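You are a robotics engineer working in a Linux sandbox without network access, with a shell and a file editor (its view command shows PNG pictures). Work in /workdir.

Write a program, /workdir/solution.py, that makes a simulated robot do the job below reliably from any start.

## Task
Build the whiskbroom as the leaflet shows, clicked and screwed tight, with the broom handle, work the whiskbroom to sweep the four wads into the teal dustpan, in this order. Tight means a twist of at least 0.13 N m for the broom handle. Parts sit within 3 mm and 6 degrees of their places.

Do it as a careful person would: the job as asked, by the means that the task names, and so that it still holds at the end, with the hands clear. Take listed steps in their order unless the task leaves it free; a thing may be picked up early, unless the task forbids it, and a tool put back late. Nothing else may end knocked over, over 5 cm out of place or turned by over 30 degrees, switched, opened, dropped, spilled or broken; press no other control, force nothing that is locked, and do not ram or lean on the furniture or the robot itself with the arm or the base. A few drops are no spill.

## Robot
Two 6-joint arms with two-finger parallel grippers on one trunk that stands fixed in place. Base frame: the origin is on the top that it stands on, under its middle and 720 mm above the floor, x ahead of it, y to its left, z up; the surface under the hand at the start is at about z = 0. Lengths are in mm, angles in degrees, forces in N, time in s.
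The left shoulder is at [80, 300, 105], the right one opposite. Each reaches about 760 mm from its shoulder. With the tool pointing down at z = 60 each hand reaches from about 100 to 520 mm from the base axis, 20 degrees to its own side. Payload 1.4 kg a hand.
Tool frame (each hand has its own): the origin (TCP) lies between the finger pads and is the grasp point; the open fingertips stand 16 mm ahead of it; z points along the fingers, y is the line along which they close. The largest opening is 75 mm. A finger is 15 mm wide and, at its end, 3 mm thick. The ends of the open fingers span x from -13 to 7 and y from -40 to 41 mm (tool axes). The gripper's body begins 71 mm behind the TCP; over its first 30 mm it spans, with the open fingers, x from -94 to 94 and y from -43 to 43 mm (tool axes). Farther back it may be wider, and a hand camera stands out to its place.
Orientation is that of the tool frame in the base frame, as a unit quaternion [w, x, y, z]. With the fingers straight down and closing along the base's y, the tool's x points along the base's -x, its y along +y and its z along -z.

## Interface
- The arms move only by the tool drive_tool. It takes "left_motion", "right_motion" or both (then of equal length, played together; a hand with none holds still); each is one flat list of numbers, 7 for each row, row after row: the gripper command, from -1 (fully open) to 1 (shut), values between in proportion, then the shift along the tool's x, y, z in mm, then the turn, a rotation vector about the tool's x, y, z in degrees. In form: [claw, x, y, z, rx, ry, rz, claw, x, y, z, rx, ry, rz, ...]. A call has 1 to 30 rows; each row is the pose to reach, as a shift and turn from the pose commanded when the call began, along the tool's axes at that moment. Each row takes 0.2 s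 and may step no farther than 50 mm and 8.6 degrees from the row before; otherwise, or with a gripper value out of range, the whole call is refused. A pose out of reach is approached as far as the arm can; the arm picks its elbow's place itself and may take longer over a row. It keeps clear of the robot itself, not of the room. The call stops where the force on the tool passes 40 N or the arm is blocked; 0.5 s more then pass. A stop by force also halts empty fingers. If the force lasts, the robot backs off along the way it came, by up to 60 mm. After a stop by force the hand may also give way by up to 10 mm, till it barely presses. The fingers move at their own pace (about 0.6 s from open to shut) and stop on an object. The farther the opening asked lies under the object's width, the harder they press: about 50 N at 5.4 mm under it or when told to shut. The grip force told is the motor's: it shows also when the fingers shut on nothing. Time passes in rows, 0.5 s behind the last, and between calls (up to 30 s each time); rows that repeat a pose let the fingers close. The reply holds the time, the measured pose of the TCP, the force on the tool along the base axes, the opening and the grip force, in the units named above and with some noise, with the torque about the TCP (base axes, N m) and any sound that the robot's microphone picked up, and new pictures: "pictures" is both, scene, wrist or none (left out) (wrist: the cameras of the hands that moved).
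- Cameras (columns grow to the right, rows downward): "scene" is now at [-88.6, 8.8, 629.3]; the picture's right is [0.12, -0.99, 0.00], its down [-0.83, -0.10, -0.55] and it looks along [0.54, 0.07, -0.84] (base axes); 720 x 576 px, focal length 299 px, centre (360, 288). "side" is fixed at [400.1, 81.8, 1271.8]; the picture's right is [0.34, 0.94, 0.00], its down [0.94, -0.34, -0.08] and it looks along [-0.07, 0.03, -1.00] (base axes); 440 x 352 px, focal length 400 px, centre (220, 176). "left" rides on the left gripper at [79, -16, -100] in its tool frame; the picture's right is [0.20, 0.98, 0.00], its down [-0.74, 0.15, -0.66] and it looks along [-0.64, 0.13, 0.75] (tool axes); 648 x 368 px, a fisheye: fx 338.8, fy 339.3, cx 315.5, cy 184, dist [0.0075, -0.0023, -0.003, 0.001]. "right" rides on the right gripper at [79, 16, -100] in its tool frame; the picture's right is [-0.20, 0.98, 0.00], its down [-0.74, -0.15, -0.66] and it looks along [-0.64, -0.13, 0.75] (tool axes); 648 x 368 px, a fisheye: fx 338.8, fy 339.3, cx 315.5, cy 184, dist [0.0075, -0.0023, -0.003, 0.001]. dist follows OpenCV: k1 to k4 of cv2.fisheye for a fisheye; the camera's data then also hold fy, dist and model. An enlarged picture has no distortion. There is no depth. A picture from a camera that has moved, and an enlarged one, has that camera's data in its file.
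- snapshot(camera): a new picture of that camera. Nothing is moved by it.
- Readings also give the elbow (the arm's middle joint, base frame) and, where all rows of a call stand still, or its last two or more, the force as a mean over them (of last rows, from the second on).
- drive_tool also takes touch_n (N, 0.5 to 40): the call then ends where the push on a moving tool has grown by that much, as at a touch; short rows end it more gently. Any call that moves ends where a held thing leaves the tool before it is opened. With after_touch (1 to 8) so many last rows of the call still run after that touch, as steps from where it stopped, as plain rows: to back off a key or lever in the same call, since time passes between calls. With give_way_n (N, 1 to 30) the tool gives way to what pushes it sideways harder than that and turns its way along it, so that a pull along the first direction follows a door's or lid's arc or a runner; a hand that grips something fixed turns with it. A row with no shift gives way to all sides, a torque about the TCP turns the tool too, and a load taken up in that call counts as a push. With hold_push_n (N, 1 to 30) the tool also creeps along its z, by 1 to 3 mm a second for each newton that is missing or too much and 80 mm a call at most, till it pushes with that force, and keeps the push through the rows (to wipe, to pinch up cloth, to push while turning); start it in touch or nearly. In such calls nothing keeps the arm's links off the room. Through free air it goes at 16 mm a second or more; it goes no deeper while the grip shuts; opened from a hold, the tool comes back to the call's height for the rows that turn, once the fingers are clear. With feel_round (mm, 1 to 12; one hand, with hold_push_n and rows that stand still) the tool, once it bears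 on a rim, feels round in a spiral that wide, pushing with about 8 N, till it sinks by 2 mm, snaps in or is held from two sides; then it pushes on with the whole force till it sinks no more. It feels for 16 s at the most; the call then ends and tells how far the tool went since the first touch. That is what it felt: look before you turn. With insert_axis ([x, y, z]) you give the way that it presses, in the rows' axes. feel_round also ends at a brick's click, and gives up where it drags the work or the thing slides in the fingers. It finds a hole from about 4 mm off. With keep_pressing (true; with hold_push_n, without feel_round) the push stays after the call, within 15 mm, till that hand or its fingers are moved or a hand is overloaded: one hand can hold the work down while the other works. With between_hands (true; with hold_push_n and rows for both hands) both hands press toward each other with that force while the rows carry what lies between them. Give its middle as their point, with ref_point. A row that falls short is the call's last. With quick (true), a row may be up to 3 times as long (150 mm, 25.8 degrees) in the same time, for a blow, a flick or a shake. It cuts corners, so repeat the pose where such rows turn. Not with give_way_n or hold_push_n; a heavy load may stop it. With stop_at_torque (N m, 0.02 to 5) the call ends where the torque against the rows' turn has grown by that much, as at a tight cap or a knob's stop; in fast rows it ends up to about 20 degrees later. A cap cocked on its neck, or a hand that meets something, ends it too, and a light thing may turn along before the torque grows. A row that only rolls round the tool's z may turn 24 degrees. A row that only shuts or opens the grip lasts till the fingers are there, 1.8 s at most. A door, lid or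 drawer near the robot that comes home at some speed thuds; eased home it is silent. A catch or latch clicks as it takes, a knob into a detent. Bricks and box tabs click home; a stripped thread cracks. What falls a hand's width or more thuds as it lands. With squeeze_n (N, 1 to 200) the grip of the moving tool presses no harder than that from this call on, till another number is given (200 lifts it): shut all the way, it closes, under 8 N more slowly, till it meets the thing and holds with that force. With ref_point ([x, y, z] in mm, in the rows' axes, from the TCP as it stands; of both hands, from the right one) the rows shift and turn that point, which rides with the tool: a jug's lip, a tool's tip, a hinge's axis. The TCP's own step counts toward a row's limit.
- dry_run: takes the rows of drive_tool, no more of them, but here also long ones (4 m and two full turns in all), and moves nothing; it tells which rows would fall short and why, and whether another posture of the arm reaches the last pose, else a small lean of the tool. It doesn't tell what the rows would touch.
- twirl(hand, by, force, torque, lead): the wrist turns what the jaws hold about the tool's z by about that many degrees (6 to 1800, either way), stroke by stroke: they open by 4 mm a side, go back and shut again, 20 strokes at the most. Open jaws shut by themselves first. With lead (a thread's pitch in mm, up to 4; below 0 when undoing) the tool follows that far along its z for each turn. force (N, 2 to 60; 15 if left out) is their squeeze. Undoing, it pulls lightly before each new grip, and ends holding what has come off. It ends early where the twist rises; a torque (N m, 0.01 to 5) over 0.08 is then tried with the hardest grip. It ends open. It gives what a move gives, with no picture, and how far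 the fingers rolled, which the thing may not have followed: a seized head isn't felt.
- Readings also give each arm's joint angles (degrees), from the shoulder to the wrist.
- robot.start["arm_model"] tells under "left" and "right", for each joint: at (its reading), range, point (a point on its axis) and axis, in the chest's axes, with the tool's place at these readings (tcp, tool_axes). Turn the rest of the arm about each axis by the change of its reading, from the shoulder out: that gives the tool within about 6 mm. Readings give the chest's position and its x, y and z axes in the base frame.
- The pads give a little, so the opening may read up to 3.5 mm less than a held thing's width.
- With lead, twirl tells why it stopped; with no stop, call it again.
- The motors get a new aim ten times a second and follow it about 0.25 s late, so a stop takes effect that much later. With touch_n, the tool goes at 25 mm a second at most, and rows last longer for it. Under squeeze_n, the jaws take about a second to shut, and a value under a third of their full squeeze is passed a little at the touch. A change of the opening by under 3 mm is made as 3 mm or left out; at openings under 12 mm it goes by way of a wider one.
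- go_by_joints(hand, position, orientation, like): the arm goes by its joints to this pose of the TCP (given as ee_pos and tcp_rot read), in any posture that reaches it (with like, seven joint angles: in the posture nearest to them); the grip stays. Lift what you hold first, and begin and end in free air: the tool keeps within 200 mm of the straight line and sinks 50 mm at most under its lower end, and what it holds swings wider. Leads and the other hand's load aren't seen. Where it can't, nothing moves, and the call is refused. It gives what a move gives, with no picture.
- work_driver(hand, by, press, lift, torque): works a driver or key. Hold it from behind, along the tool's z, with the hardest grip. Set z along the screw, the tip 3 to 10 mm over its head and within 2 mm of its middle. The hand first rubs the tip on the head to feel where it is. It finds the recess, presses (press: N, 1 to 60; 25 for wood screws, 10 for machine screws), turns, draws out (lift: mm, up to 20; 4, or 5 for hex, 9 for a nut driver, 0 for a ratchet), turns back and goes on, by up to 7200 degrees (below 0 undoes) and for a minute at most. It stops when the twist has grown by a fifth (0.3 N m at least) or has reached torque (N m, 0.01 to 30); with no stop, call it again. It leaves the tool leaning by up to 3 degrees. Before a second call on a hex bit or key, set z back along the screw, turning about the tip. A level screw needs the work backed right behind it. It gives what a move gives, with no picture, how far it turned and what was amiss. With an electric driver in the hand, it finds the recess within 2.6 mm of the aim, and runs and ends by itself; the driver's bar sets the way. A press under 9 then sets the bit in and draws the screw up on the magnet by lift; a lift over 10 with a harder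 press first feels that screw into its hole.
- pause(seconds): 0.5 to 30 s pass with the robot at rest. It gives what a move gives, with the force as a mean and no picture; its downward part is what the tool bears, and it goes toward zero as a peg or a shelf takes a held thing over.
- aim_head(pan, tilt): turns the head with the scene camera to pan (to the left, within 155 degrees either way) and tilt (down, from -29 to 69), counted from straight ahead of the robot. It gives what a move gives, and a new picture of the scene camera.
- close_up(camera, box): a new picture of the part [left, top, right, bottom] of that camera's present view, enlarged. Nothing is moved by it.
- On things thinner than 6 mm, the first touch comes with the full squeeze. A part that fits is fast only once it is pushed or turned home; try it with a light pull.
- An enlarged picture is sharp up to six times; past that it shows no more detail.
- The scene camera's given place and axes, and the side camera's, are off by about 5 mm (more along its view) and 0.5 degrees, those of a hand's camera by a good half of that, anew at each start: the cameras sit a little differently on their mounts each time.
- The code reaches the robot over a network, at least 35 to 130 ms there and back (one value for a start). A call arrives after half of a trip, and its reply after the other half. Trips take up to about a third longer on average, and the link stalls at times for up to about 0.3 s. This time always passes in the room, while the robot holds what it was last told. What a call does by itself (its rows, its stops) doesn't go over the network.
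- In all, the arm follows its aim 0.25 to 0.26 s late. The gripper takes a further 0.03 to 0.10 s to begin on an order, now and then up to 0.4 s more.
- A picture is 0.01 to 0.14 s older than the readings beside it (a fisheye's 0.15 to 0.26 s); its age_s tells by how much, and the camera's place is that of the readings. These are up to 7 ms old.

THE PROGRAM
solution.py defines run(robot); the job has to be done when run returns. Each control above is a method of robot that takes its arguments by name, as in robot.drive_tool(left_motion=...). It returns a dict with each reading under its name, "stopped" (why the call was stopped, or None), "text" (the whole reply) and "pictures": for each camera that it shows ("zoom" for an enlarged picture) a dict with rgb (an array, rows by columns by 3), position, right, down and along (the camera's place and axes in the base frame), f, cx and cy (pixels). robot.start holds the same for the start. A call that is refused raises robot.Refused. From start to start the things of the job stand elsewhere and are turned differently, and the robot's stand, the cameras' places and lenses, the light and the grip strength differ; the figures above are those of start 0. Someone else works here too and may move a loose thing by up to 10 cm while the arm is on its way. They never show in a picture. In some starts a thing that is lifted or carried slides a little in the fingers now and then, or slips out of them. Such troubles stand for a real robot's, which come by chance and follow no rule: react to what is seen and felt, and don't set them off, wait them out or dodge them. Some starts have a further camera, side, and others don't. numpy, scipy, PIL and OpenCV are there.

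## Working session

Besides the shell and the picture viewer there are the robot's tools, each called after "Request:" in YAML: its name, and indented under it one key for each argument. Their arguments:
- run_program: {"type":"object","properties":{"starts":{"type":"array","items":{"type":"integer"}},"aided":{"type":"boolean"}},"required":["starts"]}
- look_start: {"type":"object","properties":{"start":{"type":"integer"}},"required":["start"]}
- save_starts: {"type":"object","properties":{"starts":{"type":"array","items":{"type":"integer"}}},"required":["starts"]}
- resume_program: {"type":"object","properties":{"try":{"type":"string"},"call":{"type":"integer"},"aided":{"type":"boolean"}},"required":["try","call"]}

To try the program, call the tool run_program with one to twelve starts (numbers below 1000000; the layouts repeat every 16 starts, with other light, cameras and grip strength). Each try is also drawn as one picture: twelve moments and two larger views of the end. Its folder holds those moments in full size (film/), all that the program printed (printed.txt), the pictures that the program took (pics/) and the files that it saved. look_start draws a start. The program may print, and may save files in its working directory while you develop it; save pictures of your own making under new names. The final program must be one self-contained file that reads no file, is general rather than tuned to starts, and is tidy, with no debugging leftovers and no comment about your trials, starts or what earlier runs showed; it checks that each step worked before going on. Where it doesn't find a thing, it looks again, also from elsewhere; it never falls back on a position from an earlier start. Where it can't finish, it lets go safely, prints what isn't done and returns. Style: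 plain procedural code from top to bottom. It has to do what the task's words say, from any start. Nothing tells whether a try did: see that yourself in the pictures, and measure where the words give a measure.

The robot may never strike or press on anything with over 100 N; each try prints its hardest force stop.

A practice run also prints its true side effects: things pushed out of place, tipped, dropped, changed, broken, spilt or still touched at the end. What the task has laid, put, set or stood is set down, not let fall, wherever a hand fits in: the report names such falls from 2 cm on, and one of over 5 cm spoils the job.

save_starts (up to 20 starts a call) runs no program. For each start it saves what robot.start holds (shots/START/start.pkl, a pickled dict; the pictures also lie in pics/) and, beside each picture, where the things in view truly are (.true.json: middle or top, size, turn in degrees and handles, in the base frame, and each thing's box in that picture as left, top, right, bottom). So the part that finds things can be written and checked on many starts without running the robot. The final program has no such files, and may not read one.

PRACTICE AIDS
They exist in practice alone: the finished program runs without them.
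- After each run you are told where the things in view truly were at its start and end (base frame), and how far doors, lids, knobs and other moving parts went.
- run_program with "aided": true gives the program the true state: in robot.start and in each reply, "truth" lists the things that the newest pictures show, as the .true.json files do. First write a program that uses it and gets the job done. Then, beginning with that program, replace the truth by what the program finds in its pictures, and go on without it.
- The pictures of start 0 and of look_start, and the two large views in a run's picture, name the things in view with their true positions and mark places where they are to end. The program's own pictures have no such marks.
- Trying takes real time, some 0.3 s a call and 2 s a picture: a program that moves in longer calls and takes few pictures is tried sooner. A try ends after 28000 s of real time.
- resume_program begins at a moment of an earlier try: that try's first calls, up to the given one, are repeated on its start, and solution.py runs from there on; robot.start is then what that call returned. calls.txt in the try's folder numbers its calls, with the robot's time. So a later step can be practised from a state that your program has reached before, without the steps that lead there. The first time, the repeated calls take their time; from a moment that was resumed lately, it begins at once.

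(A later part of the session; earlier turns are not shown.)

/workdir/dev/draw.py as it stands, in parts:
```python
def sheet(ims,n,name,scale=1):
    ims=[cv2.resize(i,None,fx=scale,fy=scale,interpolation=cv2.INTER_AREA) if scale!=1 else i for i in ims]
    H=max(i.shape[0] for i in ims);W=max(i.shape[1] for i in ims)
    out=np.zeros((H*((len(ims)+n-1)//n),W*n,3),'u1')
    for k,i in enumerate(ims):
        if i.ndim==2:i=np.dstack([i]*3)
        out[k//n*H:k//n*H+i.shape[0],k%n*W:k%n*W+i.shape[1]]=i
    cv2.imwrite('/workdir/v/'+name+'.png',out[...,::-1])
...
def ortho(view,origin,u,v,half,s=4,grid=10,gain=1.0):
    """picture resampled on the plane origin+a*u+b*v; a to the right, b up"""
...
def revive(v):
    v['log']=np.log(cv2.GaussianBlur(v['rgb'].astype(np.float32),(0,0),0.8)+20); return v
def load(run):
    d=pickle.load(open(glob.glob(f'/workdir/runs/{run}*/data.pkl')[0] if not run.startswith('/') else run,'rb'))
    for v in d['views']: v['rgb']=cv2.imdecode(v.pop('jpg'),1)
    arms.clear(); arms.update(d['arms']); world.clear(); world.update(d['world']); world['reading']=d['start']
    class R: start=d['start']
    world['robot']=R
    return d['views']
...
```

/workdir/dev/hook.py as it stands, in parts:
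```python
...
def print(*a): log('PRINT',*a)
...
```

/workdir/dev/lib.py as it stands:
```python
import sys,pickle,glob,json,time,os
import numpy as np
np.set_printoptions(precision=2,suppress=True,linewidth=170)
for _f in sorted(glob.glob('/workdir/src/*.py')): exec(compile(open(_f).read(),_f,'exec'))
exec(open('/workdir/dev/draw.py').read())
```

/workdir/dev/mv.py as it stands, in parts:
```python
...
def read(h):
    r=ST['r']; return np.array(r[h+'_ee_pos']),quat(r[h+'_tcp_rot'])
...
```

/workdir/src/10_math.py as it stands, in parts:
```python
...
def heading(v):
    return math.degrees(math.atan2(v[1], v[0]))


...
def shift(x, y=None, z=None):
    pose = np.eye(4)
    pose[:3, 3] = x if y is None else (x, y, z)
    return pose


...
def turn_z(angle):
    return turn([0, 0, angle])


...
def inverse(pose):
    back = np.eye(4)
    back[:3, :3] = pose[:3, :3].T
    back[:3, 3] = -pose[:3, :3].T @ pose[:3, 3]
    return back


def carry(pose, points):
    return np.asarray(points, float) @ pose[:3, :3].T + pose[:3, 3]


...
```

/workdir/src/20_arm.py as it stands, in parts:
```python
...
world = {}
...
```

```bash
cd /workdir && cat src/70_fetch.py dev/hook.py dev/e10.py dev/ck.py
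```

```text
# ---------------------------------------------------------------- fetching parts


def study(hand, target, radius, distance, toward=None, **options):
    """Look at a place; a wide picture from the same spot tells where exactly the camera is."""
    view = look_at(hand, target, radius, distance, toward, **options)
    wide = take_picture(hand)
    if fix_on_kit(wide):
        view["camera"] = wide["camera"]
    return view


def direction_of(view, target):
    return unit(target - view["camera"][:3, 3])


def inspect(hand, name):
    """Look closely at a part from two sides; tells whether it is near where it was last seen."""
    middle, radius = middle_of(name, pose_of(name)), PARTS[name]["radius"]
    views = []
    for side in (-1, 1):
        toward = carry(turn_z(heading(middle - true_links(hand, PARKED[hand])[0][:3, 3]) + 45 * side), (1, 0, -1))
        views.append(study(hand, middle, radius + 20, 130 + 1.3 * radius, toward, but=[name],
                           apart=[direction_of(view, middle) for view in views]))
    world["things"].pop(name)
    pose, fit = best_pose(name, views, middle)
    if fit > 0.6:
        put_part(name, pose)
    return fit > 0.6


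def search(name):
    """Find a part anew, first near where it was last seen and then all over the table."""
    world["things"].pop(name, None)
    world["in holder"].discard(name)
    last = world["last seen"][name]
    areas = [(x, y) for x in (-200, 0) for y in (-350, -120, 120, 350)]
    areas.sort(key=lambda area: length(area - last[:2]))
    for centre, radius in [(last[:2], 140), (last[:2], 250)] + [(area, 180) for area in areas]:
        hand = "left" if centre[1] > 0 else "right"
        park(OTHER[hand])
        put_thing("parts' space", [drum((radius, 0), (radius, 80))], shift(*centre, 0))
        world["searches"] += 1
        views = []
        for around in (-110, 0, 110):
            toward = carry(turn_z(around + wrap(37 * world["searches"], 90)), (0.45, 0, -1))
            try:
                views.append(study(hand, (*centre, 12), radius, 170 + 0.6 * radius, toward, slack=15))
            except Trouble:
                continue
        del world["things"]["parts' space"]
        if len(views) > 1:
            find_parts([name], views, centre, radius)
        if name in world["things"]:
            return
    raise Trouble(f"the {name} was not found")


def take(hand, name, tool, width):
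    """Close the fingers on a part at a pose of the tool, after a last look at it."""
    set_jaws(hand, width + SPARE_WIDTH)
    travel(hand, joints_along(hand, [backed(tool)])[0])
    rest(hand)
    pose = pose_of(name)
    middle = middle_of(name, pose)
    view = take_picture(hand, middle, PARTS[name]["radius"] + 15)
    motion, share = fit_edges([view], {name: pose}, shift(middle), np.array([1.5, 1.5, 0.7, 0.2, 0.2, 1]), 3)
    if share < 0.3:
        world["things"].pop(name)
        raise Trouble(f"the {name} is not where it was seen")
    pose, tool = motion @ pose, motion @ tool
    glide(hand, backed(tool, 8), 6)
    settle(hand, backed(tool, 8), tool, np.zeros(3), 1.2)
    set_jaws(hand, 0)
    if abs(opening(hand) - width + 1) > 4:
        set_jaws(hand, width + SPARE_WIDTH)
        glide(hand, backed(tool))
        world["things"].pop(name)
        raise Trouble(f"the fingers missed the {name}")
    world["in holder"].discard(name)
    arms[hand]["gripped"] = opening(hand)
    off_middle = carry(inverse(tool_now(hand)), tool[:3, 3])[1]
    hold(hand, name, shift(-off_middle * tool[:3, 1]) @ pose)


def tool_for(hand, pose):
    """The tool's pose that brings the held part to a pose."""
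    return pose @ inverse(arms[hand]["held"][1])


def set_down(hand, pose):
    """Stand the held part at a pose and take the hand away."""
    travel(hand, joints_along(hand, [shift(0, 0, 15) @ tool_for(hand, pose)])[0])
    rest(hand)
    check_hold(hand, [take_picture(hand, middle_of(*held(hand)), PARTS[held(hand)[0]]["radius"] + 10)])
    tool = tool_for(hand, pose)
    glide(hand, shift(0, 0, 5) @ tool, 4)
    glide(hand, shift(0, 0, -0.7) @ tool, 1.5)
    let_go(hand, opening(hand) + SPARE_WIDTH, pose)
    glide(hand, backed(tool), 6)


def held(hand):
    return arms[hand]["held"][0], held_pose(hand)


def check_hold(hand, views):
    """Measure how the part sits in the fingers."""
    name, pose = held(hand)
    motion, share = fit_edges(views, {name: pose}, tool_now(hand), np.array([3, 1, 3, 1, 5, 1.0]), 4)
    hold(hand, name, motion @ pose)
    return share


def choose_hand(name, goal):
    """The nearer hand if it finds a way to bring a part to its station, else the other one."""
    hand = "left" if pose_of(name)[1, 3] > 0 else "right"
    if name not in TUFTS or not arms[OTHER[hand]]["watching"]:
        park(OTHER[hand])
    try:
        plan_move(hand, name, station(pose_of(name)), goal)
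    except Trouble:
        park(hand)
        return OTHER[hand]
    return hand


def fetch(hand, name, goal):
    """Take a part so that it can be brought to its station; gives the pose that it is to have there."""
    for _ in range(4):
        if name not in world["in holder"] and not inspect(hand, name):
            raise Trouble(f"the {name} is not where it was seen")
        tool, width, pose, at_goal = plan_move(hand, name, station(pose_of(name)), goal)
        take(hand, name, tool, width)
        glide(hand, shift(0, 0, 45) @ tool_now(hand), 6)
        if at_goal:
            return pose
        set_down(hand, pose)
    raise Trouble(f"the {name} could not be taken the right way")


# ---------------------------------------------------------------- fitting parts


def post_watcher(hand, joint, radius):
    """Bring the other hand's camera to where it sees the work from the side and is out of the way."""
    tuft = arms[hand]["held"][0] in TUFTS
    put_thing("work space", [block((-250, 60), (-140, 140), (0, 330)) if tuft else drum((60, 0), (60, 330))])
    sight = carry(turn_z(heading(tool_now(hand)[:3, 2]) + 90 * SIDE[hand]), (1, 0, -0.35))
    try:
        study(OTHER[hand], joint, radius, 260 if tuft else 210, sight, slack=15, but=world["built"])
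    finally:
        del world["things"]["work space"]
    arms[OTHER[hand]]["watching"] = True


def look_at_broom(hand, point, radius):
    """A picture of the broom round a point; it corrects the arm's idea of where the broom stands."""
    view = take_picture(hand, point, radius)
    built = {name: pose_of(name) for name in world["built"]}
    motion, view["share"] = fit_edges([view], built, shift(point), np.array([1.5, 1.5, 1.5, 0.4, 0.4, 0.4]), 3)
    if view["share"] > 0.25:
        view["camera"] = inverse(motion) @ view["camera"]
        arms[hand]["calibration"][:3] -= carry(motion, point) - point
    return view


def watch_joint(hand, joint, radius):
    """Measure with both cameras where the held part is over the broom."""
    return check_hold(hand, [look_at_broom(side, joint, radius) for side in (hand, OTHER[hand])])


def bearing(hand, tool, point, force):
    """The joint aims with which the tool, touching at a pose, bears straight down at a point."""
    joints = joints_along(hand, [shift(0, 0, -0.12 * force) @ tool])[0]
    return joints + lead_for(hand, joints, point, -force * UP)


def push(hand, tool, point, force):
    """Bear down on a point and ease off again; tells whether something snapped home."""
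    world["heard"] = ""
    shares = (0, 0.25, 0.5, 0.75, 0.9, 1, 1, 1, 1, 0.6, 0.3, 0)
    check(hand, play(hand, [bearing(hand, tool, point, force * share) for share in shares]))
    return "snap" in world["heard"] or "click" in world["heard"]


def lower(hand, pose, way, lead, step):
    """Take the held part straight down from a pose, with the joints' lead that brought it there."""
    depths = np.r_[np.linspace(0, way, int(abs(way) / step) + 2)[1:], way]
    down = joints_along(hand, [tool_for(hand, shift(0, 0, -depth) @ pose) for depth in depths])
    check(hand, play(hand, [joints + lead for joints in down]))


def enter(hand, seat, entry, radius, least):
    """Bring the held part's underside onto what takes it, by least mm or more, and give the joints' lead.

    entry is the way from their first meeting to the seat.
    """
    name = arms[hand]["held"][0]
    rim = shift(0, 0, entry) @ seat
    over = shift(0, 0, 18 if name in TUFTS else 10) @ rim
    travel(hand, joints_along(hand, [tool_for(hand, over)])[0])
    look = carry(rim, (0, 0, radius / 3))
    if not arms[OTHER[hand]]["watching"]:
        post_watcher(hand, look, radius)
    rest(hand)
    watch_joint(hand, look, radius)
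    glide(hand, tool_for(hand, shift(0, 0, 9) @ rim), 4)
    lead = None
    for attempt in range(7):
        start, goal = (tool_for(hand, shift(0, 0, height) @ rim) for height in (9, 2.5))
        lead = settle(hand, start, goal, arms[hand]["held"][1][:3, 3], 0.5, shake=1, lead=lead)
        watch_joint(hand, look, radius)
        if length((held_pose(hand) - rim)[:2, 3]) < (1.2 if name in TUFTS else 0.7) + 0.1 * attempt:
            lower(hand, shift(0, 0, 2.5) @ rim, 9, lead, 2)
            if held_pose(hand)[2, 3] < rim[2, 3] - least:
                return lead
            lower(hand, held_pose(hand), -8, lead, 4)
    raise Trouble(f"the {name} did not go on")


# ---------------------------------------------------------------- building the broom

# For each part: the height of its seat, the way that it goes in to get there, how far it must go
# in without a push, the size of the view on the joint, and the pushes with which it snaps home.
JOINTS = {**{name: (16.7, 84.3, 4, 60, (17, 24, 30)) for name in TUFTS},
          "shoulder": (101, 12.7, 4, 90, (20, 26, 32)),
          "collar": (155, 22, 4, 35, ()),
          "handle": (167.5, 9.5, 3.3, 30, ()),
          "sleeve": (227.3, 55.2, 3.5, 30, ()),
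          "cap": (274.7, 7.8, 2, 30, (12, 17, 24))}
SLOT_OF = dict(zip(TUFTS, (3, 4, 5, 0, 1, 2)))
ORDER = [TUFTS[i] for i in (0, 3, 1, 4, 5, 2)] + ["shoulder", "collar", "handle", "sleeve", "cap"]
TUFT_DROP = 18
LEAST_TWIST = 0.17


def holder_of(name):
    return next((hand for hand in SIDE if arms[hand].get("held", [None])[0] == name), None)


def bring(name):
    """Have a part in a hand, held so that it can be fitted; gives the hand and the part's seat."""
    if holder_of(name) is None:
        height, entry = JOINTS[name][:2]
        if name not in world["things"]:
            search(name)
        if name in TUFTS:
            goal = station(shift(0, SLOTS[SLOT_OF[name]], height + TUFT_DROP), shift(0, 0, 85))
        else:
            strokes = [turn_z(-angle) for angle in (30, 60, 90) if name == "handle"]
            goal = station(shift(0, 0, height), shift(0, 0, entry + 10), *strokes)
        world["seat"] = fetch(choose_hand(name, goal), name, goal)
        world["seat"][2, 3] = height
    return holder_of(name), world["seat"]


def press_tuft(hand, name):
    """Press a tuft that stands in its slot home with the shut fingertips."""
    tool, tip = tool_now(hand), np.array([5, 0, 15.5])
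    set_jaws(hand, 0)
    top = frame(carry(pose_of(name), (0, 0, 97)), tool[:3, 2], tool[:3, 0]) @ shift(-tip)
    glide(hand, shift(0, 0, 10) @ top, 5)
    settle(hand, shift(0, 0, 10) @ top, shift(0, 0, 3) @ top, tip, 1.5)
    snapped = any(push(hand, top, carry(top, tip), force) for force in JOINTS[name][4])
    glide(hand, shift(0, 0, 30) @ top, 6)
    return snapped


def height_seen(hand, name, pose, radius):
    """How high a part that is about at a pose on the broom truly sits, or None if it is not there."""
    view = look_at_broom(hand, pose[:3, 3] + 2.5 * UP if name == "handle" else middle_of(name, pose), radius)
    motion, share = fit_edges([view], {name: pose}, pose, np.array([0.3, 0.3, 3, 0.5, 0.5, 0.01]), 2.5)
    return (motion @ pose)[2, 3] if share > 0.3 else None


def screw_on(hand, seat):
    """Turn the handle down its stud, stroke by stroke with the whole hand going round it, until it is tight."""
    park(OTHER[hand])
    height = held_pose(hand)[2, 3]
    grip = shift(0, 0, -seat[2, 3]) @ tool_for(hand, seat)
    note_release(hand, held_pose(hand))
    clearance = clearance_test(hand, ("shoulder", "collar", "handle"), 41)

    def farthest(angles):
        for angle, beyond in zip(angles, angles[1:]):
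            joints = joints_for(hand, shift(0, 0, height) @ turn_z(beyond) @ grip, 3)
            if joints is None or clearance(joints) < 8:
                return angle
        return angles[-1]

    begin_at, end_at = farthest(range(0, 45, 5)), farthest(range(0, -135, -5))
    angle, twists, tight = 0, [], 0
    for _ in range(int(2400 / max(begin_at - end_at, 40))):
        angles = np.r_[np.linspace(angle, end_at, (angle - end_at) // 7 + 2), end_at]
        poses = [shift(0, 0, height + (a - angle) * 1.5 / 360) @ turn_z(a) @ grip for a in angles]
        follow(hand, poses, np.array([bearing(hand, pose, height * UP, 2) - joints_for(hand, pose) for pose in poses]))
        twists.append(world["reading"][hand + "_moment"][2])
        set_jaws(hand, 39)
        seen = height_seen(hand, "handle", shift(0, 0, max(height - 0.4, seat[2, 3])), 28)
        height = height if seen is None else seen
        tight += twists[-1] > np.percentile(twists, 30) + LEAST_TWIST and height < seat[2, 3] + 2
        angle = begin_at if tight < 2 else (begin_at + end_at) // 2
        angles = np.r_[np.linspace(end_at, angle, (angle - end_at) // 7 + 2), angle]
        follow(hand, [shift(0, 0, height) @ turn_z(a) @ grip for a in angles])
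        if tight == 2:
            put_part("handle", seat)
            glide(hand, tool_now(hand) @ shift(0, 0, -35), 6)
            return
        set_jaws(hand, 0, 40)
    raise Trouble("the handle did not get tight")


def add_part(name):
    """Fetch a part and put it on the broom."""
    hand, seat = bring(name)
    _, entry, least, radius, forces = JOINTS[name]
    lead = enter(hand, seat, entry, radius, least)
    if name == "handle":
        screw_on(hand, seat)
    elif name in TUFTS:
        lower(hand, shift(0, 0, entry - 7) @ seat, entry - 7 - TUFT_DROP, lead, 5)
        let_go(hand, opening(hand) + 10, seat)
        glide(hand, shift(0, 0, 15) @ tool_now(hand), 6)
        if not (press_tuft(hand, name) or press_tuft(hand, name)):
            world["things"].pop(name)
            raise Trouble(f"the {name} did not click")
    else:
        lower(hand, shift(0, 0, entry - 6.5) @ seat, entry - 6.5, lead, 3)
        if not any(push(hand, tool_for(hand, seat), seat[:3, 3], force) for force in forces or (6,)) and forces:
            raise Trouble(f"the {name} did not click")
        let_go(hand, opening(hand) + SPARE_WIDTH, seat)
        glide(hand, backed(tool_now(hand)) if name in ("shoulder", "collar") else tool_now(hand) @ shift(0, 0, -35), 6)
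        if not forces:
            seen = height_seen(OTHER[hand], name, seat, radius)
            if seen is None or abs(seen - seat[2, 3]) > 2.5:
                print("seat check", name, seen)
    world["built"].append(name)


def get_clear():
    """After a trouble, note what has slipped from the fingers and lift the hands that are not watching."""
    for hand in SIDE:
        rest(hand)
        if "held" in arms[hand] and opening(hand) < arms[hand]["gripped"] - 4:
            name = held(hand)[0]
            note_release(hand, held_pose(hand))
            del world["things"][name]
        if "held" in arms[hand] and length(held_pose(hand)[:2, 3]) < 90:
            name, pose = held(hand)
            rise_by = sum(JOINTS[name][:2]) + 10 - pose[2, 3]
            if rise_by > 0:
                glide(hand, shift(0, 0, rise_by) @ tool_now(hand), 4)
        arms[hand]["watching"] = False


def persist(step, *arguments):
    """Try a step again after troubles, a few times."""
    for attempts_left in range(5, -1, -1):
        try:
            return step(*arguments)
        except Trouble as trouble:
            print(trouble)
            get_clear()
            if not attempts_left:
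                raise
import pickle, time, traceback
_LOG=open('log.txt','w',buffering=1); VIEWS=[]; NCALL=[0]; TRUTH={}; SEEN=set(); FORCES=[]
np.set_printoptions(precision=2,suppress=True,linewidth=170)
import builtins; _print=builtins.print
def log(*a): _print(f"[{NCALL[0]} t={world['reading']['t']:.0f} cpu={time.process_time():.0f}]",*a,file=_LOG)
_take=take_picture
def take_picture(*a,**k):
    v=_take(*a,**k); VIEWS.append(v); v['n']=NCALL[0]; v['things']={k:t['pose'] for k,t in world['things'].items()}; v['calibration']=arms[v['hand']]['calibration'].copy(); return v
_call=call
def call(control,**k):
    NCALL[0]+=1
    r=_call(control,**k)
    for t in r.get('truth') or []: TRUTH[t['name']+(str(round(t['centre'][0]/60))+str(round(t['centre'][1]/30)) if 'tuft' in t['name'] else '')]=t
    for key in r:
        if key not in SEEN and not SEEN.add(key) and key not in world['robot'].start and 'times; it has' not in key and 'joints allow' not in key and 'mean force' not in key and key not in('truth',): log('KEY',key,str(r[key])[:300])
    for line in r.get('text','').split('\n'):
        if control!='close_up' and not line.startswith(('t:','left_','right_','chest','head','left ','right ','heard','stop')) and line.strip() and line[:25] not in SEEN:
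            log('TEXT',line[:200])
            if 'sound' not in line and 'click' not in line: SEEN.add(line[:25])
    if control=='drive_tool':
        for h in SIDE:
            if h+'_motion' in k: FORCES.append((h,NCALL[0],arms[h]['aim'].copy(),k[h+'_motion'][-7:],read_joints(h),r[h+'_force'],r[h+'_moment'],r.get('stopped')))
    if r.get('heard'): log('HEARD',r['heard'])
    if r.get('stopped'): log('STOP',r['stopped'][:110],[read_joints(h).round() for h in SIDE if h+'_motion' in k])
    return r
def dump():
    out=[{**{k:x for k,x in v.items() if k not in('log','rgb','tones','warmth')},'jpg':cv2.imencode('.jpg',v['rgb'],[1,97,cv2.IMWRITE_JPEG_SAMPLING_FACTOR,cv2.IMWRITE_JPEG_SAMPLING_FACTOR_444])[1]} for v in VIEWS]
    pickle.dump({'views':out,'forces':FORCES,'truth':TRUTH,'last':{k:v for k,v in world['reading'].items() if k!='pictures'},'arms':arms,'world':{k:v for k,v in world.items() if k not in('robot','reading','grips')},'start':{k:v for k,v in world['robot'].start.items() if k!='pictures'}},open('data.pkl','wb'))
DONE=[]
def checkpoint(name):
    DONE.append(name); call('pause',seconds=0.5)
    pickle.dump((NCALL[0],DONE,arms,{k:v for k,v in world.items() if k not in('robot','reading','grips')},TRUTH),open(f'ck_{name.replace(" ","")}.pkl','wb')); log('CHECKPOINT',name)
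def todo(name): return name not in DONE
def run(robot):
    if RESUME:
        import base64,zlib
        NCALL[0],done,a,w,t=pickle.loads(zlib.decompress(base64.b64decode(RESUME))); DONE.extend(done); arms.update(a); world.update(w); TRUTH.update(t)
        for h in SIDE: arms[h].setdefault('lag',np.zeros(6)); arms[h].setdefault('pull',np.zeros(6))
        world.setdefault('last seen',{}); world.setdefault('searches',0); world.setdefault('in holder',set())
        world.update(heard='',robot=robot,reading=robot.start,grips=all_grips())
    try: experiment(robot)
    except Exception: log(traceback.format_exc()); _print('ERROR')
    dump()
def true_at(name):
    b=TRUTH['bristle bar']; return carry(inverse(shift(*b['centre'][:2],0)@turn_z(b['yaw']+90)),TRUTH[name]['centre'])

def traced(f,show=lambda r:r):
    def g(*a,**k):
        r=f(*a,**k); log(f.__name__,*[x for x in a if isinstance(x,str)],show(r)); return r
    g.__name__=f.__name__
    return g
def tf(T): return 'h%.0f l%.0f %s'%(heading(T[:3,2]),angle_between(T[:3,2],-UP),'lo' if T[2,0]<0 else 'hi')
plan_move=traced(plan_move,lambda r:(tf(r[0]),r[1],r[2][:3,3].round(),r[3]))
best_pose=traced(best_pose,lambda r:(r[0][:3,3].round(1),'tilt',round(angle_between(r[0][:3,2],UP)),'yaw',round(heading(r[0][:3,0])),round(r[1],2)))
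_ch=check_hold
def check_hold(hand,views):
    a=held_pose(hand); r=_ch(hand,views)
    for v in views: v['held']=held(hand)
    log('check_hold',change_between(a,held_pose(hand)).round(1),'at',held_pose(hand)[:3,3].round(1),'share %.2f'%r,[round(float(v.get('share',-1)),2) for v in views]); return r
_st=settle
def settle(hand,start,goal,point,within,**k):
    n=NCALL[0]; r=_st(hand,start,goal,point,within,**k); log('settle',NCALL[0]-n,(carry(tool_now(hand),point)-carry(goal,point)).round(1),change_between(goal,tool_now(hand))[3:].round(1)); return r
take=traced(take,lambda r:[opening(h) for h in SIDE])
def F(h): return np.array(world['reading'][h+'_force'])
def M(h): return np.array(world['reading'][h+'_moment'])
def text(): return world['reading']['text']

def tr(name):
    t=TRUTH[name]; return true_at(name).round(1),'yaw',t['yaw']-TRUTH['bristle bar']['yaw'],'tilt',t['tilt'],'bar',TRUTH['bristle bar']['centre'],TRUTH['bristle bar']['tilt']

def print(*a): log('PRINT',*a)
FULL={'shoulder':'broom shoulder','sleeve':'grip sleeve','collar':'broom collar','cap':'hanging cap','handle':'broom handle'}
height_seen=traced(height_seen,lambda r:(r if r is None else round(r,1),M('right')[2]))
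search=traced(search,lambda r:'')
set_down=traced(set_down,lambda r:'')
def experiment(robot):
    if todo('ready'):
        begin(robot); get_ready(); checkpoint('ready')
    for name in ORDER:
        if todo(name):
            persist(add_part,name)
            if name in FULL and FULL[name] in TRUTH: log('TRUTH',name,tr(FULL[name]))
            checkpoint(name)
exec(open('/workdir/dev/lib.py').read())
from scipy.spatial.transform import Rotation as Rot
def set_joints(h,j,w=40):
    T=links(h,j)[-1]; world['reading'].update({h+'_ee_pos':T[:3,3],h+'_tcp_rot':Rot.from_matrix(T[:3,:3]).as_quat()[[3,0,1,2]],h+'_width':w}); arms[h]['aim']=np.array(j,float)
def load_ck(run,name):
    n,done,a,w,t=pickle.load(open(glob.glob(f'/workdir/runs/{run}*/ck_{name}.pkl')[0],'rb'))
    arms.clear(); arms.update(a); world.clear(); world.update(w); world['reading']={'t':0}
    for h in SIDE: set_joints(h,arms[h]['aim'])
    if 'G' not in globals(): globals()['G']=all_grips()
    world['grips']=G
    return t
def tf(T): return 'h%.0f l%.0f %s'%(heading(T[:3,2]),angle_between(T[:3,2],-UP),'lo' if T[2,0]<0 else 'hi')
```

View /workdir/start0/pics/000_scene.png

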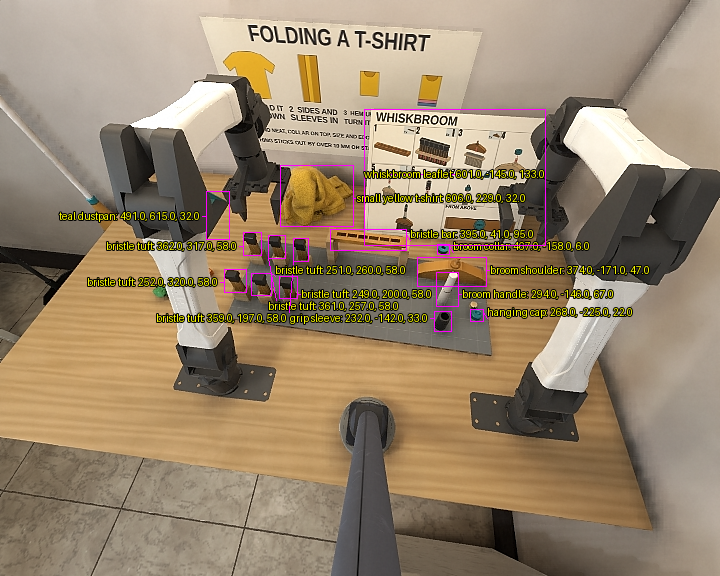

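```bash
cd /workdir; ls runs; ls runs/027_start100; cat dev/lib.py dev/draw.py dev/sv.py
```

```text
002_start0
004_start3
005_start1
006_start23
006_start7
007_start0
007_start10
007_start11
007_start3
007_start4
007_start6
007_start8
007_start9
008_start4
008_start8
008_start9
009_start1
009_start10
009_start3
010_start1
011_start1
012_start1
013_start1
014_start1
014_start8
015_start0
015_start1
015_start2
015_start3
015_start4
015_start5
015_start6
015_start7
016_start1
017_start1
018_start1
019_start1
020_start1
021_start1
022_start1
023_start1
024_start1
025_start1
026_start100
026_start101
026_start103
026_start105
026_start106
026_start96
026_start98
026_start99
027_start100
027_start101
027_start105
027_start106
027_start96
027_start98
027_start99
calls.txt
ck_cap.pkl
ck_collar.pkl
ck_handle.pkl
ck_ready.pkl
ck_shoulder.pkl
ck_sleeve.pkl
ck_tuft1.pkl
ck_tuft2.pkl
ck_tuft3.pkl
ck_tuft4.pkl
ck_tuft5.pkl
ck_tuft6.pkl
data.pkl
film
film.png
log.txt
pics
printed.txt
solution.py
import sys,pickle,glob,json,time,os
import numpy as np
np.set_printoptions(precision=2,suppress=True,linewidth=170)
for _f in sorted(glob.glob('/workdir/src/*.py')): exec(compile(open(_f).read(),_f,'exec'))
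exec(open('/workdir/dev/draw.py').read())
def sheet(ims,n,name,scale=1):
    ims=[cv2.resize(i,None,fx=scale,fy=scale,interpolation=cv2.INTER_AREA) if scale!=1 else i for i in ims]
    H=max(i.shape[0] for i in ims);W=max(i.shape[1] for i in ims)
    out=np.zeros((H*((len(ims)+n-1)//n),W*n,3),'u1')
    for k,i in enumerate(ims):
        if i.ndim==2:i=np.dstack([i]*3)
        out[k//n*H:k//n*H+i.shape[0],k%n*W:k%n*W+i.shape[1]]=i
    cv2.imwrite('/workdir/v/'+name+'.png',out[...,::-1])
def draw_lines(im,view,lines,col=(255,0,255)):
    for a,b in lines:
        z=carry(inverse(view['camera']),np.array([a,b]))[:,2]
        if z.min()<5: continue
        p=np.clip((project(view,np.array([a,b]))-0.5)*16,-1e6,1e6).astype(int)
        cv2.line(im,tuple(map(int,p[0])),tuple(map(int,p[1])),col,1,cv2.LINE_AA,4)
    return im
def ortho(view,origin,u,v,half,s=4,grid=10,gain=1.0):
    """picture resampled on the plane origin+a*u+b*v; a to the right, b up"""
    hu,hv=half if hasattr(half,'__len__') else (half,half)
    A,B=np.meshgrid(np.arange(-hu,hu,1/s),np.arange(hv,-hv,-1/s))
    P=np.asarray(origin,float)+A[...,None]*np.asarray(u,float)+B[...,None]*np.asarray(v,float)
    px=(project(view,P)-0.5).astype('f4')
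    im=cv2.remap(view['rgb'],px[...,0],px[...,1],cv2.INTER_CUBIC)
    if gain!=1: im=(255*(im/255.)**(1/gain)).astype('u1')
    if grid:
        for a in np.arange(-(hu//grid)*grid,hu,grid):
            for b in np.arange(-(hv//grid)*grid,hv,grid):
                cv2.circle(im,(int(round((a+hu)*s)),int(round((hv-b)*s))),2 if a==0 and b==0 else 1,(255,0,0) if a==0 or b==0 else (0,255,0),-1)
    return im
def revive(v):
    v['log']=np.log(cv2.GaussianBlur(v['rgb'].astype(np.float32),(0,0),0.8)+20); return v
def load(run):
    d=pickle.load(open(glob.glob(f'/workdir/runs/{run}*/data.pkl')[0] if not run.startswith('/') else run,'rb'))
    for v in d['views']: v['rgb']=cv2.imdecode(v.pop('jpg'),1)
    arms.clear(); arms.update(d['arms']); world.clear(); world.update(d['world']); world['reading']=d['start']
    class R: start=d['start']
    world['robot']=R
    return d['views']
def draw_part(im,view,name,pose,col=(255,0,255)):
    L=visible_lines(name,pose,view['camera'][:3,3]); own=placed_planes(PARTS[name]['shape'],pose)
    return draw_lines(im,view,L[~hidden(own,view['camera'][:3,3],L.mean(1))],col)
def around(view,im,p,r,size=216):
    c=project(view,np.asarray(p,float)); h=r*view['f']/length(p-view['camera'][:3,3])
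    s=size/2/h; return cv2.warpAffine(im,np.array([[s,0,size/2-s*c[0]],[0,s,size/2-s*c[1]]]),(size,size),flags=cv2.INTER_AREA)
# sv RUN first-call last-call [scale] [cols] [raw]: views with overlays
exec(open('dev/lib.py').read())
V=load(sys.argv[1]); a,b=int(sys.argv[2]),int(sys.argv[3]); ims=[]
for v in V:
    if a<=v['n']<=b and (v['f']>480 or 'wide' in sys.argv):
        im=v['rgb'].copy()
        if 'raw' not in sys.argv:
            for n,p in v['things'].items():
                if n in PARTS: draw_part(im,v,n,p,(0,255,0))
            if 'held' in v: draw_part(im,v,*v['held'])
        cv2.putText(im,f"{v['n']} {v['hand']} {v.get('tag','')}",(5,25),0,.8,(255,255,0),2); ims.append(im)
sheet(ims,int(sys.argv[5]) if len(sys.argv)>5 else 3,'a',float(sys.argv[4]) if len(sys.argv)>4 else .6); print(len(ims))
```

```bash
cd /workdir && cat dev/exp1.py | head -40; grep -h "KEY\|TEXT\|STOP" runs/027_start*/log.txt | cut -c1-260 | sort -t']' -k2 | awk -F']' '{k=substr($2,1,40); if(!(k in s)){s[k]=1; print}}' | head -30; cat runs/027_start100/printed.txt | tail -5; cat lg
```

```text
BODY=np.array([[0,0,16],[0,45,16],[0,-45,16],[-94,70,-71],[-94,-70,-71],[95,0,-100],[79,0,-80],[-130,0,-170]])
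def safe(h,p,R):
    B=p+BODY@R.T
    return B[:,2].min()>140 and (B[:,0]-0.25*B[:,2]).max()<470 and B[:,0].min()>110 and (B[:,1]*SIGN[h]).min()>-90 and B[:,1].min()>-430
def run(robot):
    note(robot.start,'start'); rng=np.random.default_rng(1); pics=[]
    for h in SIGN: ST['cmd'][h]=read(h)
    park={h:fk(h,[-10,0,75,60,90,0]) for h in SIGN}
    for h in SIGN:
        p,R=read(h)
        play(robot,h,lpath((p,R),(p+[0,0,60],Ry(-15)@R)))
        p,R=park[h]; q=Rot.from_matrix(R).as_quat()[[3,0,1,2]]
        r=robot.go_by_joints(hand=h,position=p.tolist(),orientation=q.tolist()); ST['cmd'][h]=park[h]; note(r,'gbj'); print(r['text'],p)
    for h in SIGN:
        n=0
        while n<30:
            p=rng.uniform([220,-120,150],[480,350,330])*[1,SIGN[h],1]
            R=toolR(rng.uniform(-130,130),rng.uniform(0,55))
            R=R@Rz(rng.uniform(-180,180))
            if margin(h,p,R)<4 or not safe(h,p,R): continue
            c=p+R@CAM_P[h]; a=R@unit([-.45,.1*SIGN[h],.89])
            if a[2]>-.6: continue
            g=c+a*(9-c[2])/a[2]
            if not(200<g[0]<400 and -150<g[1]<200): continue
            path=jpath(h,ST['cmd'][h],(p,R))
            if not all(safe(h,*x) for x in path[3:]): continue
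            play(robot,h,path+[path[-1]]*2)
            pm,Rm=read(h); print(h,n,joints(h),'dq',joints(h)-ik(h,p,R),'dp',pm-p,ST['r'][h+'_force'],ST['r']['t'])
            z=zoom(robot,h,[60,0,570,200]); pics.append((h,len(LOG)-1,z)); n+=1
        play(robot,h,jpath(h,ST['cmd'][h],park[h]))
    pickle.dump((LOG,pics),open('data.pkl','wb'))
[112 t=196 cpu=41] KEY heard snap
[281 t=445 cpu=45] KEY left hand out of reach, approached as far as the arm can row 18 (row 18: the arm would meet the other arm; short by 17.0 mm and 2.0 degrees)
[290 t=454 cpu=113] KEY right hand out of reach, approached as far as the arm can row 2 (row 2: the arm would meet the other arm; short by 16.0 mm and 3.0 degrees)
[312 t=539 cpu=121] KEY stopped in row 8 (left hand) the held thing left the tool; the commanded pose is now the measured one
[547 t=997 cpu=171] KEY stopped in row 8 (right hand) the arm was blocked; the commanded pose is now the measured one
[547 t=997 cpu=171] KEY stops so far 1
[312 t=539 cpu=121] STOP stopped in row 8 (left hand): the held thing left the tool; the commanded pose is now the measured one [array([ 37.,  10.,  73.,  56., 112.,  26.])]
[547 t=997 cpu=171] STOP stopped in row 8 (right hand): the arm was blocked; the commanded pose is now the measured one [array([ 43.,   0., 131., -65.,  84.,   3.])]
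#!/bin/sh
# lg RUN [N]: the tail of a run's log, shortened
sed -e 's/np.float64//g; s/np.True_/True/g; s/np.False_/False/g; s/array//g; s/ cpu=[0-9]*//; s/  */ /g; s/\[ /[/g' /workdir/runs/$1*/log.txt | grep -v "^\[[0-9]* t=[0-9]*\] KEY" | tail -${2:-30} | cut -c1-${3:-170}
```

```bash
cd /workdir && cat dev/t27.py dev/fake.py; python - <<'E'
import json,glob
for s in range(16):
    T={}
    for f in glob.glob(f'/workdir/shots/{s}/pics/*.true.json'):
        d=json.load(open(f))
        for t in (d if isinstance(d,list) else d.get('things',[])): T[t['name']]=t
    if s==0: print(T.keys()); print(T.get('teal dustpan')); print([t for k,t in T.items() if 'wad' in k][:1])
E
```

```text
exec(open('dev/lib.py').read())
def setup(r):
    global V,T,K,W
    V=load(r); d=pickle.load(open(f'runs/{r}/data.pkl','rb')); T=d['truth']; b=T['bristle bar']; K=inverse(shift(*b['centre'][:2],0)@turn_z(b['yaw']+90))
    world['reading']=d['last']
    for k in ('loose','pan','peg','leaflet'): world['things'].pop(k,0)
    put_room('right'); put_thing('posts',POSTS+[SPARE_PEG])
    for v in V: revive(v)
    W=[v for v in V if v.get('tag')=='parts']
    for v in W:
        if v['share']<.5: fix_on_kit(v)
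    find_leaflet([v for v in V if v['hand']=='right'])
    put_part('handle',shift(HANDLE_PEG))
    find_parts(['shoulder','sleeve','collar','cap'],W,(-50,-270),260)
FULL={'shoulder':'broom shoulder','sleeve':'grip sleeve','collar':'broom collar','cap':'hanging cap'}
if __name__=='__main__':
  ims=[]
  for r in sys.argv[1:]:
    t=time.time(); setup(r); out=r+' %.0fs'%(time.time()-t)
    if 'leaflet' in world['things']:
        p=pose_of('leaflet'); out+=' leaf %s %.1f'%(p[:2,3].round(),heading(p[:3,0]))
        if 'whiskbroom leaflet' in T: l=T['whiskbroom leaflet']; out+=' err %s'%change_between(K@shift(*l['centre'][:2],0)@turn_z(l['yaw']+90)@shift(-95,0,0),p)[[0,1,5]].round(1)
    print(out)
    for n in FULL:
        if n not in world['things']: print('  ',n,'MISSING'); continue
        p=pose_of(n); t=T[FULL[n]]
        print('   %-9s'%n,(middle_of(n,p)-carry(K,t['centre'])).round(1),'tilt',round(angle_between(p[:3,2],UP)),t['tilt'],'yaw',round(wrap(heading(p[:3,1])-(t['yaw']-T['bristle bar']['yaw']-90),180)),'share %.2f col %.2f'%(refit(n,W,p)[1],colour_match(n,W,p)))
    pickle.dump((arms,{k:v for k,v in world.items() if k!='robot'}),open(f'v/state{r.split("start")[1]}.pkl','wb'))
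exec(open('/workdir/dev/lib.py').read())
from scipy.spatial.transform import Rotation as Rot
class Fake:
    def __init__(s,n):
        s.start=pickle.load(open(f'/workdir/shots/{n}/start.pkl','rb')); s.r=dict(s.start); s.cmd={}
        world['reading']=s.r
        for h in SIDE: s.cmd[h]=read_pose(h)
    def drive_tool(s,**k):
        for h in SIDE:
            if h+'_motion' in k:
                R=np.reshape(k[h+'_motion'],(-1,7)); P=[np.eye(4)]+[shift(r[1:4])@turn(r[4:]) for r in R]
                for a,b in zip(P,P[1:]):
                    c=change_between(a,b); assert length(c[:3])<50 and length(c[3:])<8.6,c
                s.cmd[h]=s.cmd[h]@P[-1]; s.r=dict(s.r); s.r[h+'_ee_pos']=s.cmd[h][:3,3]; s.r[h+'_tcp_rot']=Rot.from_matrix(s.cmd[h][:3,:3]).as_quat()[[3,0,1,2]]
                s.r['t']+=0.2*len(R)+.6; s.r[h+'_width']=(1-R[-1,0])*37.5
        return s.r
    def pause(s,seconds): s.r['t']+=seconds; return s.r
if __name__=='__main__':
    begin(Fake(8)); world['margin']=25; put_room('left'); rise()
    for hand in SIDE:
        for j in SURVEY[hand]+[PARKED]:
            t=time.time(); p=find_path(hand,np.array(j,float)); travel(hand,np.array(j,float)); print(hand,len(p),round(clearance_test(hand)(read_joints(hand))),world['reading']['t'],round(time.time()-t,2))
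dict_keys(['bristle bar', 'broom collar', 'grip sleeve', 'bristle tuft', 'broom shoulder', 'broom handle', 'hanging cap', 'teal dustpan', 'orange tissue wad', 'small yellow t-shirt', 'whiskbroom leaflet'])
{'name': 'teal dustpan', 'centre': [491.0, 615.0, 32.0], 'size': [260.0, 190.0, 64.0], 'yaw': -93.0, 'tilt': 0, 'foot_top_z': [0.0, 64.0], 'handles': [[495.0, 692.0, 49.0]], 'box': [459, 98, 642, 298]}
[{'name': 'orange tissue wad', 'centre': [304.0, 438.0, 13.0], 'size': [36.0, 31.0, 27.0], 'yaw': 167.0, 'tilt': 21, 'foot_top_z': [-8.0, 34.0], 'box': [513, -41, 578, 26]}]
```

```bash
cd /workdir && cat > dev/p1.py <<'E'
exec(open('dev/lib.py').read())
def setup(r):
    global V,T,K
    V=load(r); d=pickle.load(open(f'runs/{r}/data.pkl','rb')); T=d['truth']; b=T['bristle bar']; K=inverse(shift(*b['centre'][:2],0)@turn_z(b['yaw']+90))
    world['reading']=d['last']
    return [revive(v) for v in V if 'pan' in v.get('tag','')]
def pan_true():
    t=T['teal dustpan']; return K@shift(*t['centre'][:2],0)@turn_z(t['yaw'])
if __name__=='__main__':
    ims=[]
    for r in sys.argv[1:]:
        W=setup(r); print(r,[(v['tag'],round(v['f']),round(v.get('share',-1),2)) for v in W]); ims+=[v['rgb'] for v in W]
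        print(T['teal dustpan'],pan_true()[:2,3],heading(pan_true()[:3,0]))
    sheet(ims,4,'a',.6)
E
python dev/p1.py 015_start1 015_start4
```

```text
015_start1 [('pan', 368, np.float64(0.96)), ('pan', 387, 0.0), ('pan', 347, 0.0), ('pan close', 367, -1), ('pan close', 402, -1), ('pan close', 424, -1), ('pan close', 394, -1)]
{'name': 'teal dustpan', 'centre': [514.0, 498.0, 32.0], 'size': [260.0, 190.0, 64.0], 'yaw': -180.0, 'tilt': 0, 'foot_top_z': [0.0, 64.0], 'handles': [[591.0, 498.0, 49.0]]} [130.04 459.8 ] 179.0
015_start4 [('pan', 339, 0.0), ('pan', 333, 0.0), ('pan', 372, np.float64(0.8))]
{'name': 'teal dustpan', 'centre': [580.0, 451.0, 32.0], 'size': [260.0, 190.0, 64.0], 'yaw': -176.0, 'tilt': 0, 'foot_top_z': [0.0, 64.0], 'handles': [[657.0, 457.0, 49.0]]} [182.44 402.77] 177.0
```

View /workdir/v/a.png

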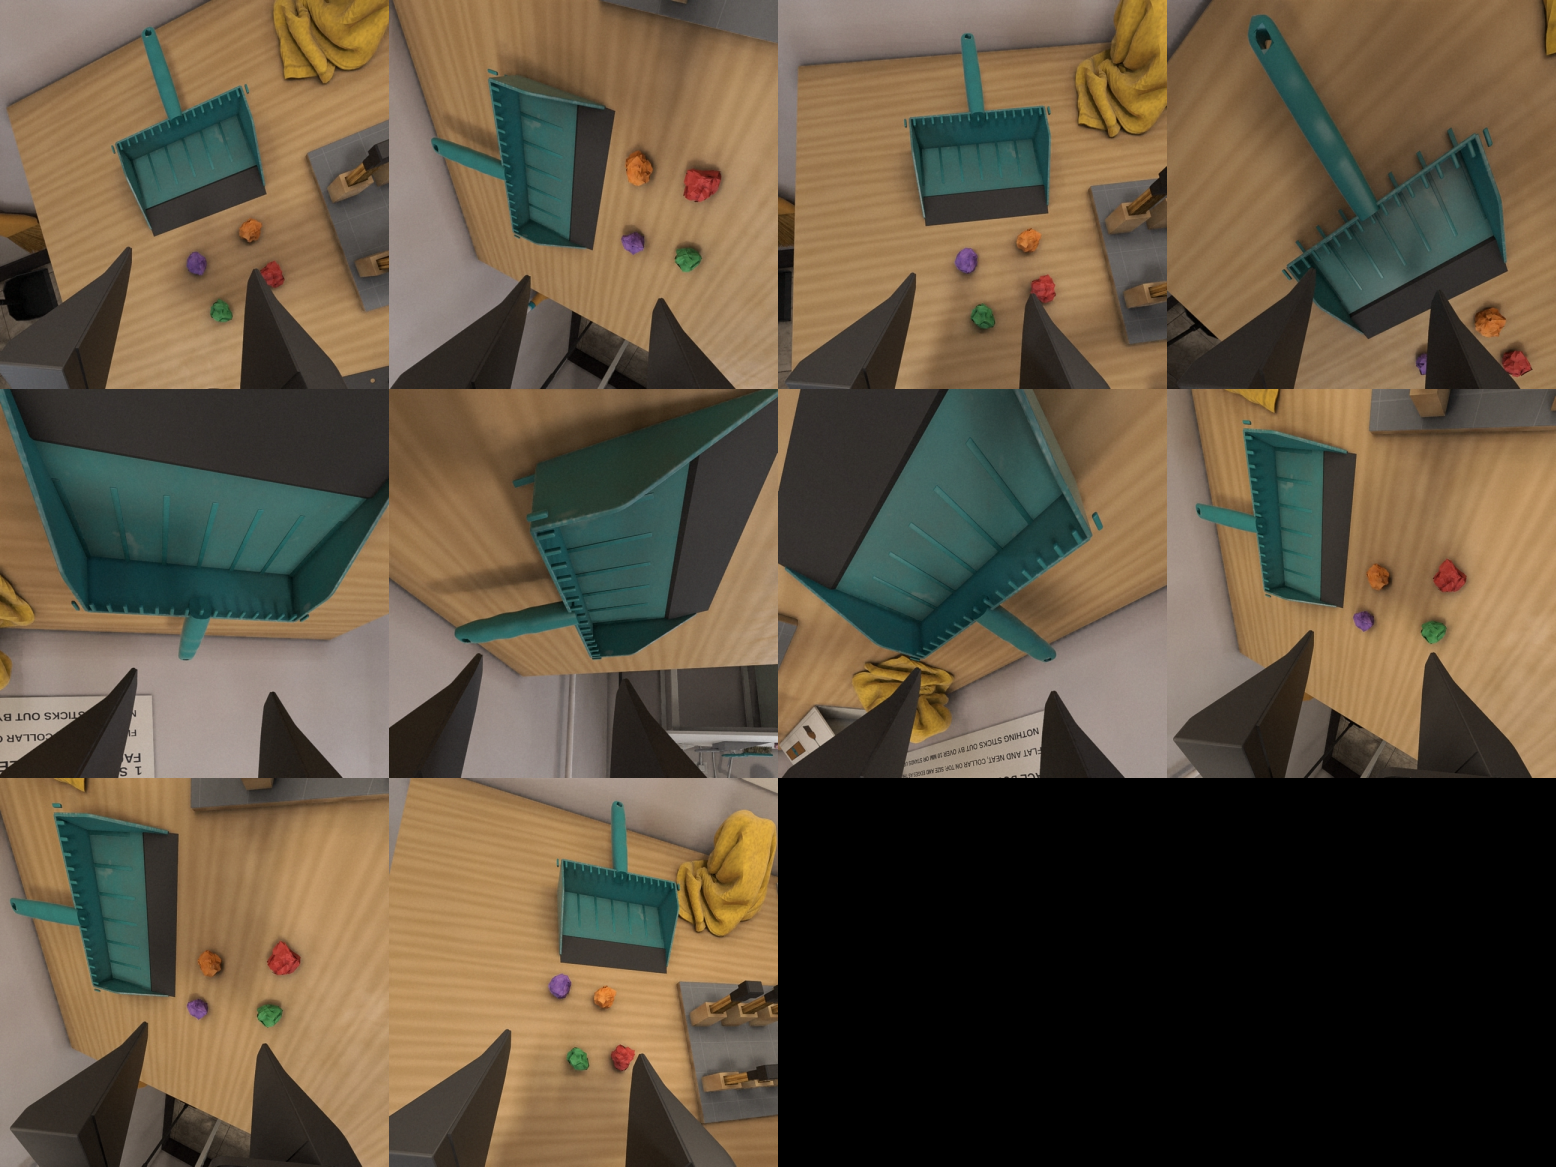

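```bash
cd /workdir && cat > dev/p2.py <<'E'
exec(open('dev/p1.py').read().split("if __name__")[0])
W=setup('015_start1'); P=pan_true()
ims=[]
for v,z in ((W[1],0),(W[2],0),(W[3],52),(W[2],60)):
    ims.append(ortho(v,carry(P,(0,0,z)),P[:3,1],-P[:3,0],(110,150),s=2.4,grid=10,gain=1.4))
sheet(ims,4,'a',.75)
for v in W: print(carry(inverse(P),v['camera'][:3,3]))
E
python dev/p2.py
```

```text
[251.     0.43 347.69]
[265.62 164.9  310.99]
[318.28 -38.92 289.09]
[  6.28  28.26 250.22]
[211.3   40.69 136.16]
[ 55.89 201.63 173.9 ]
[ 145.07 -110.    180.71]
```

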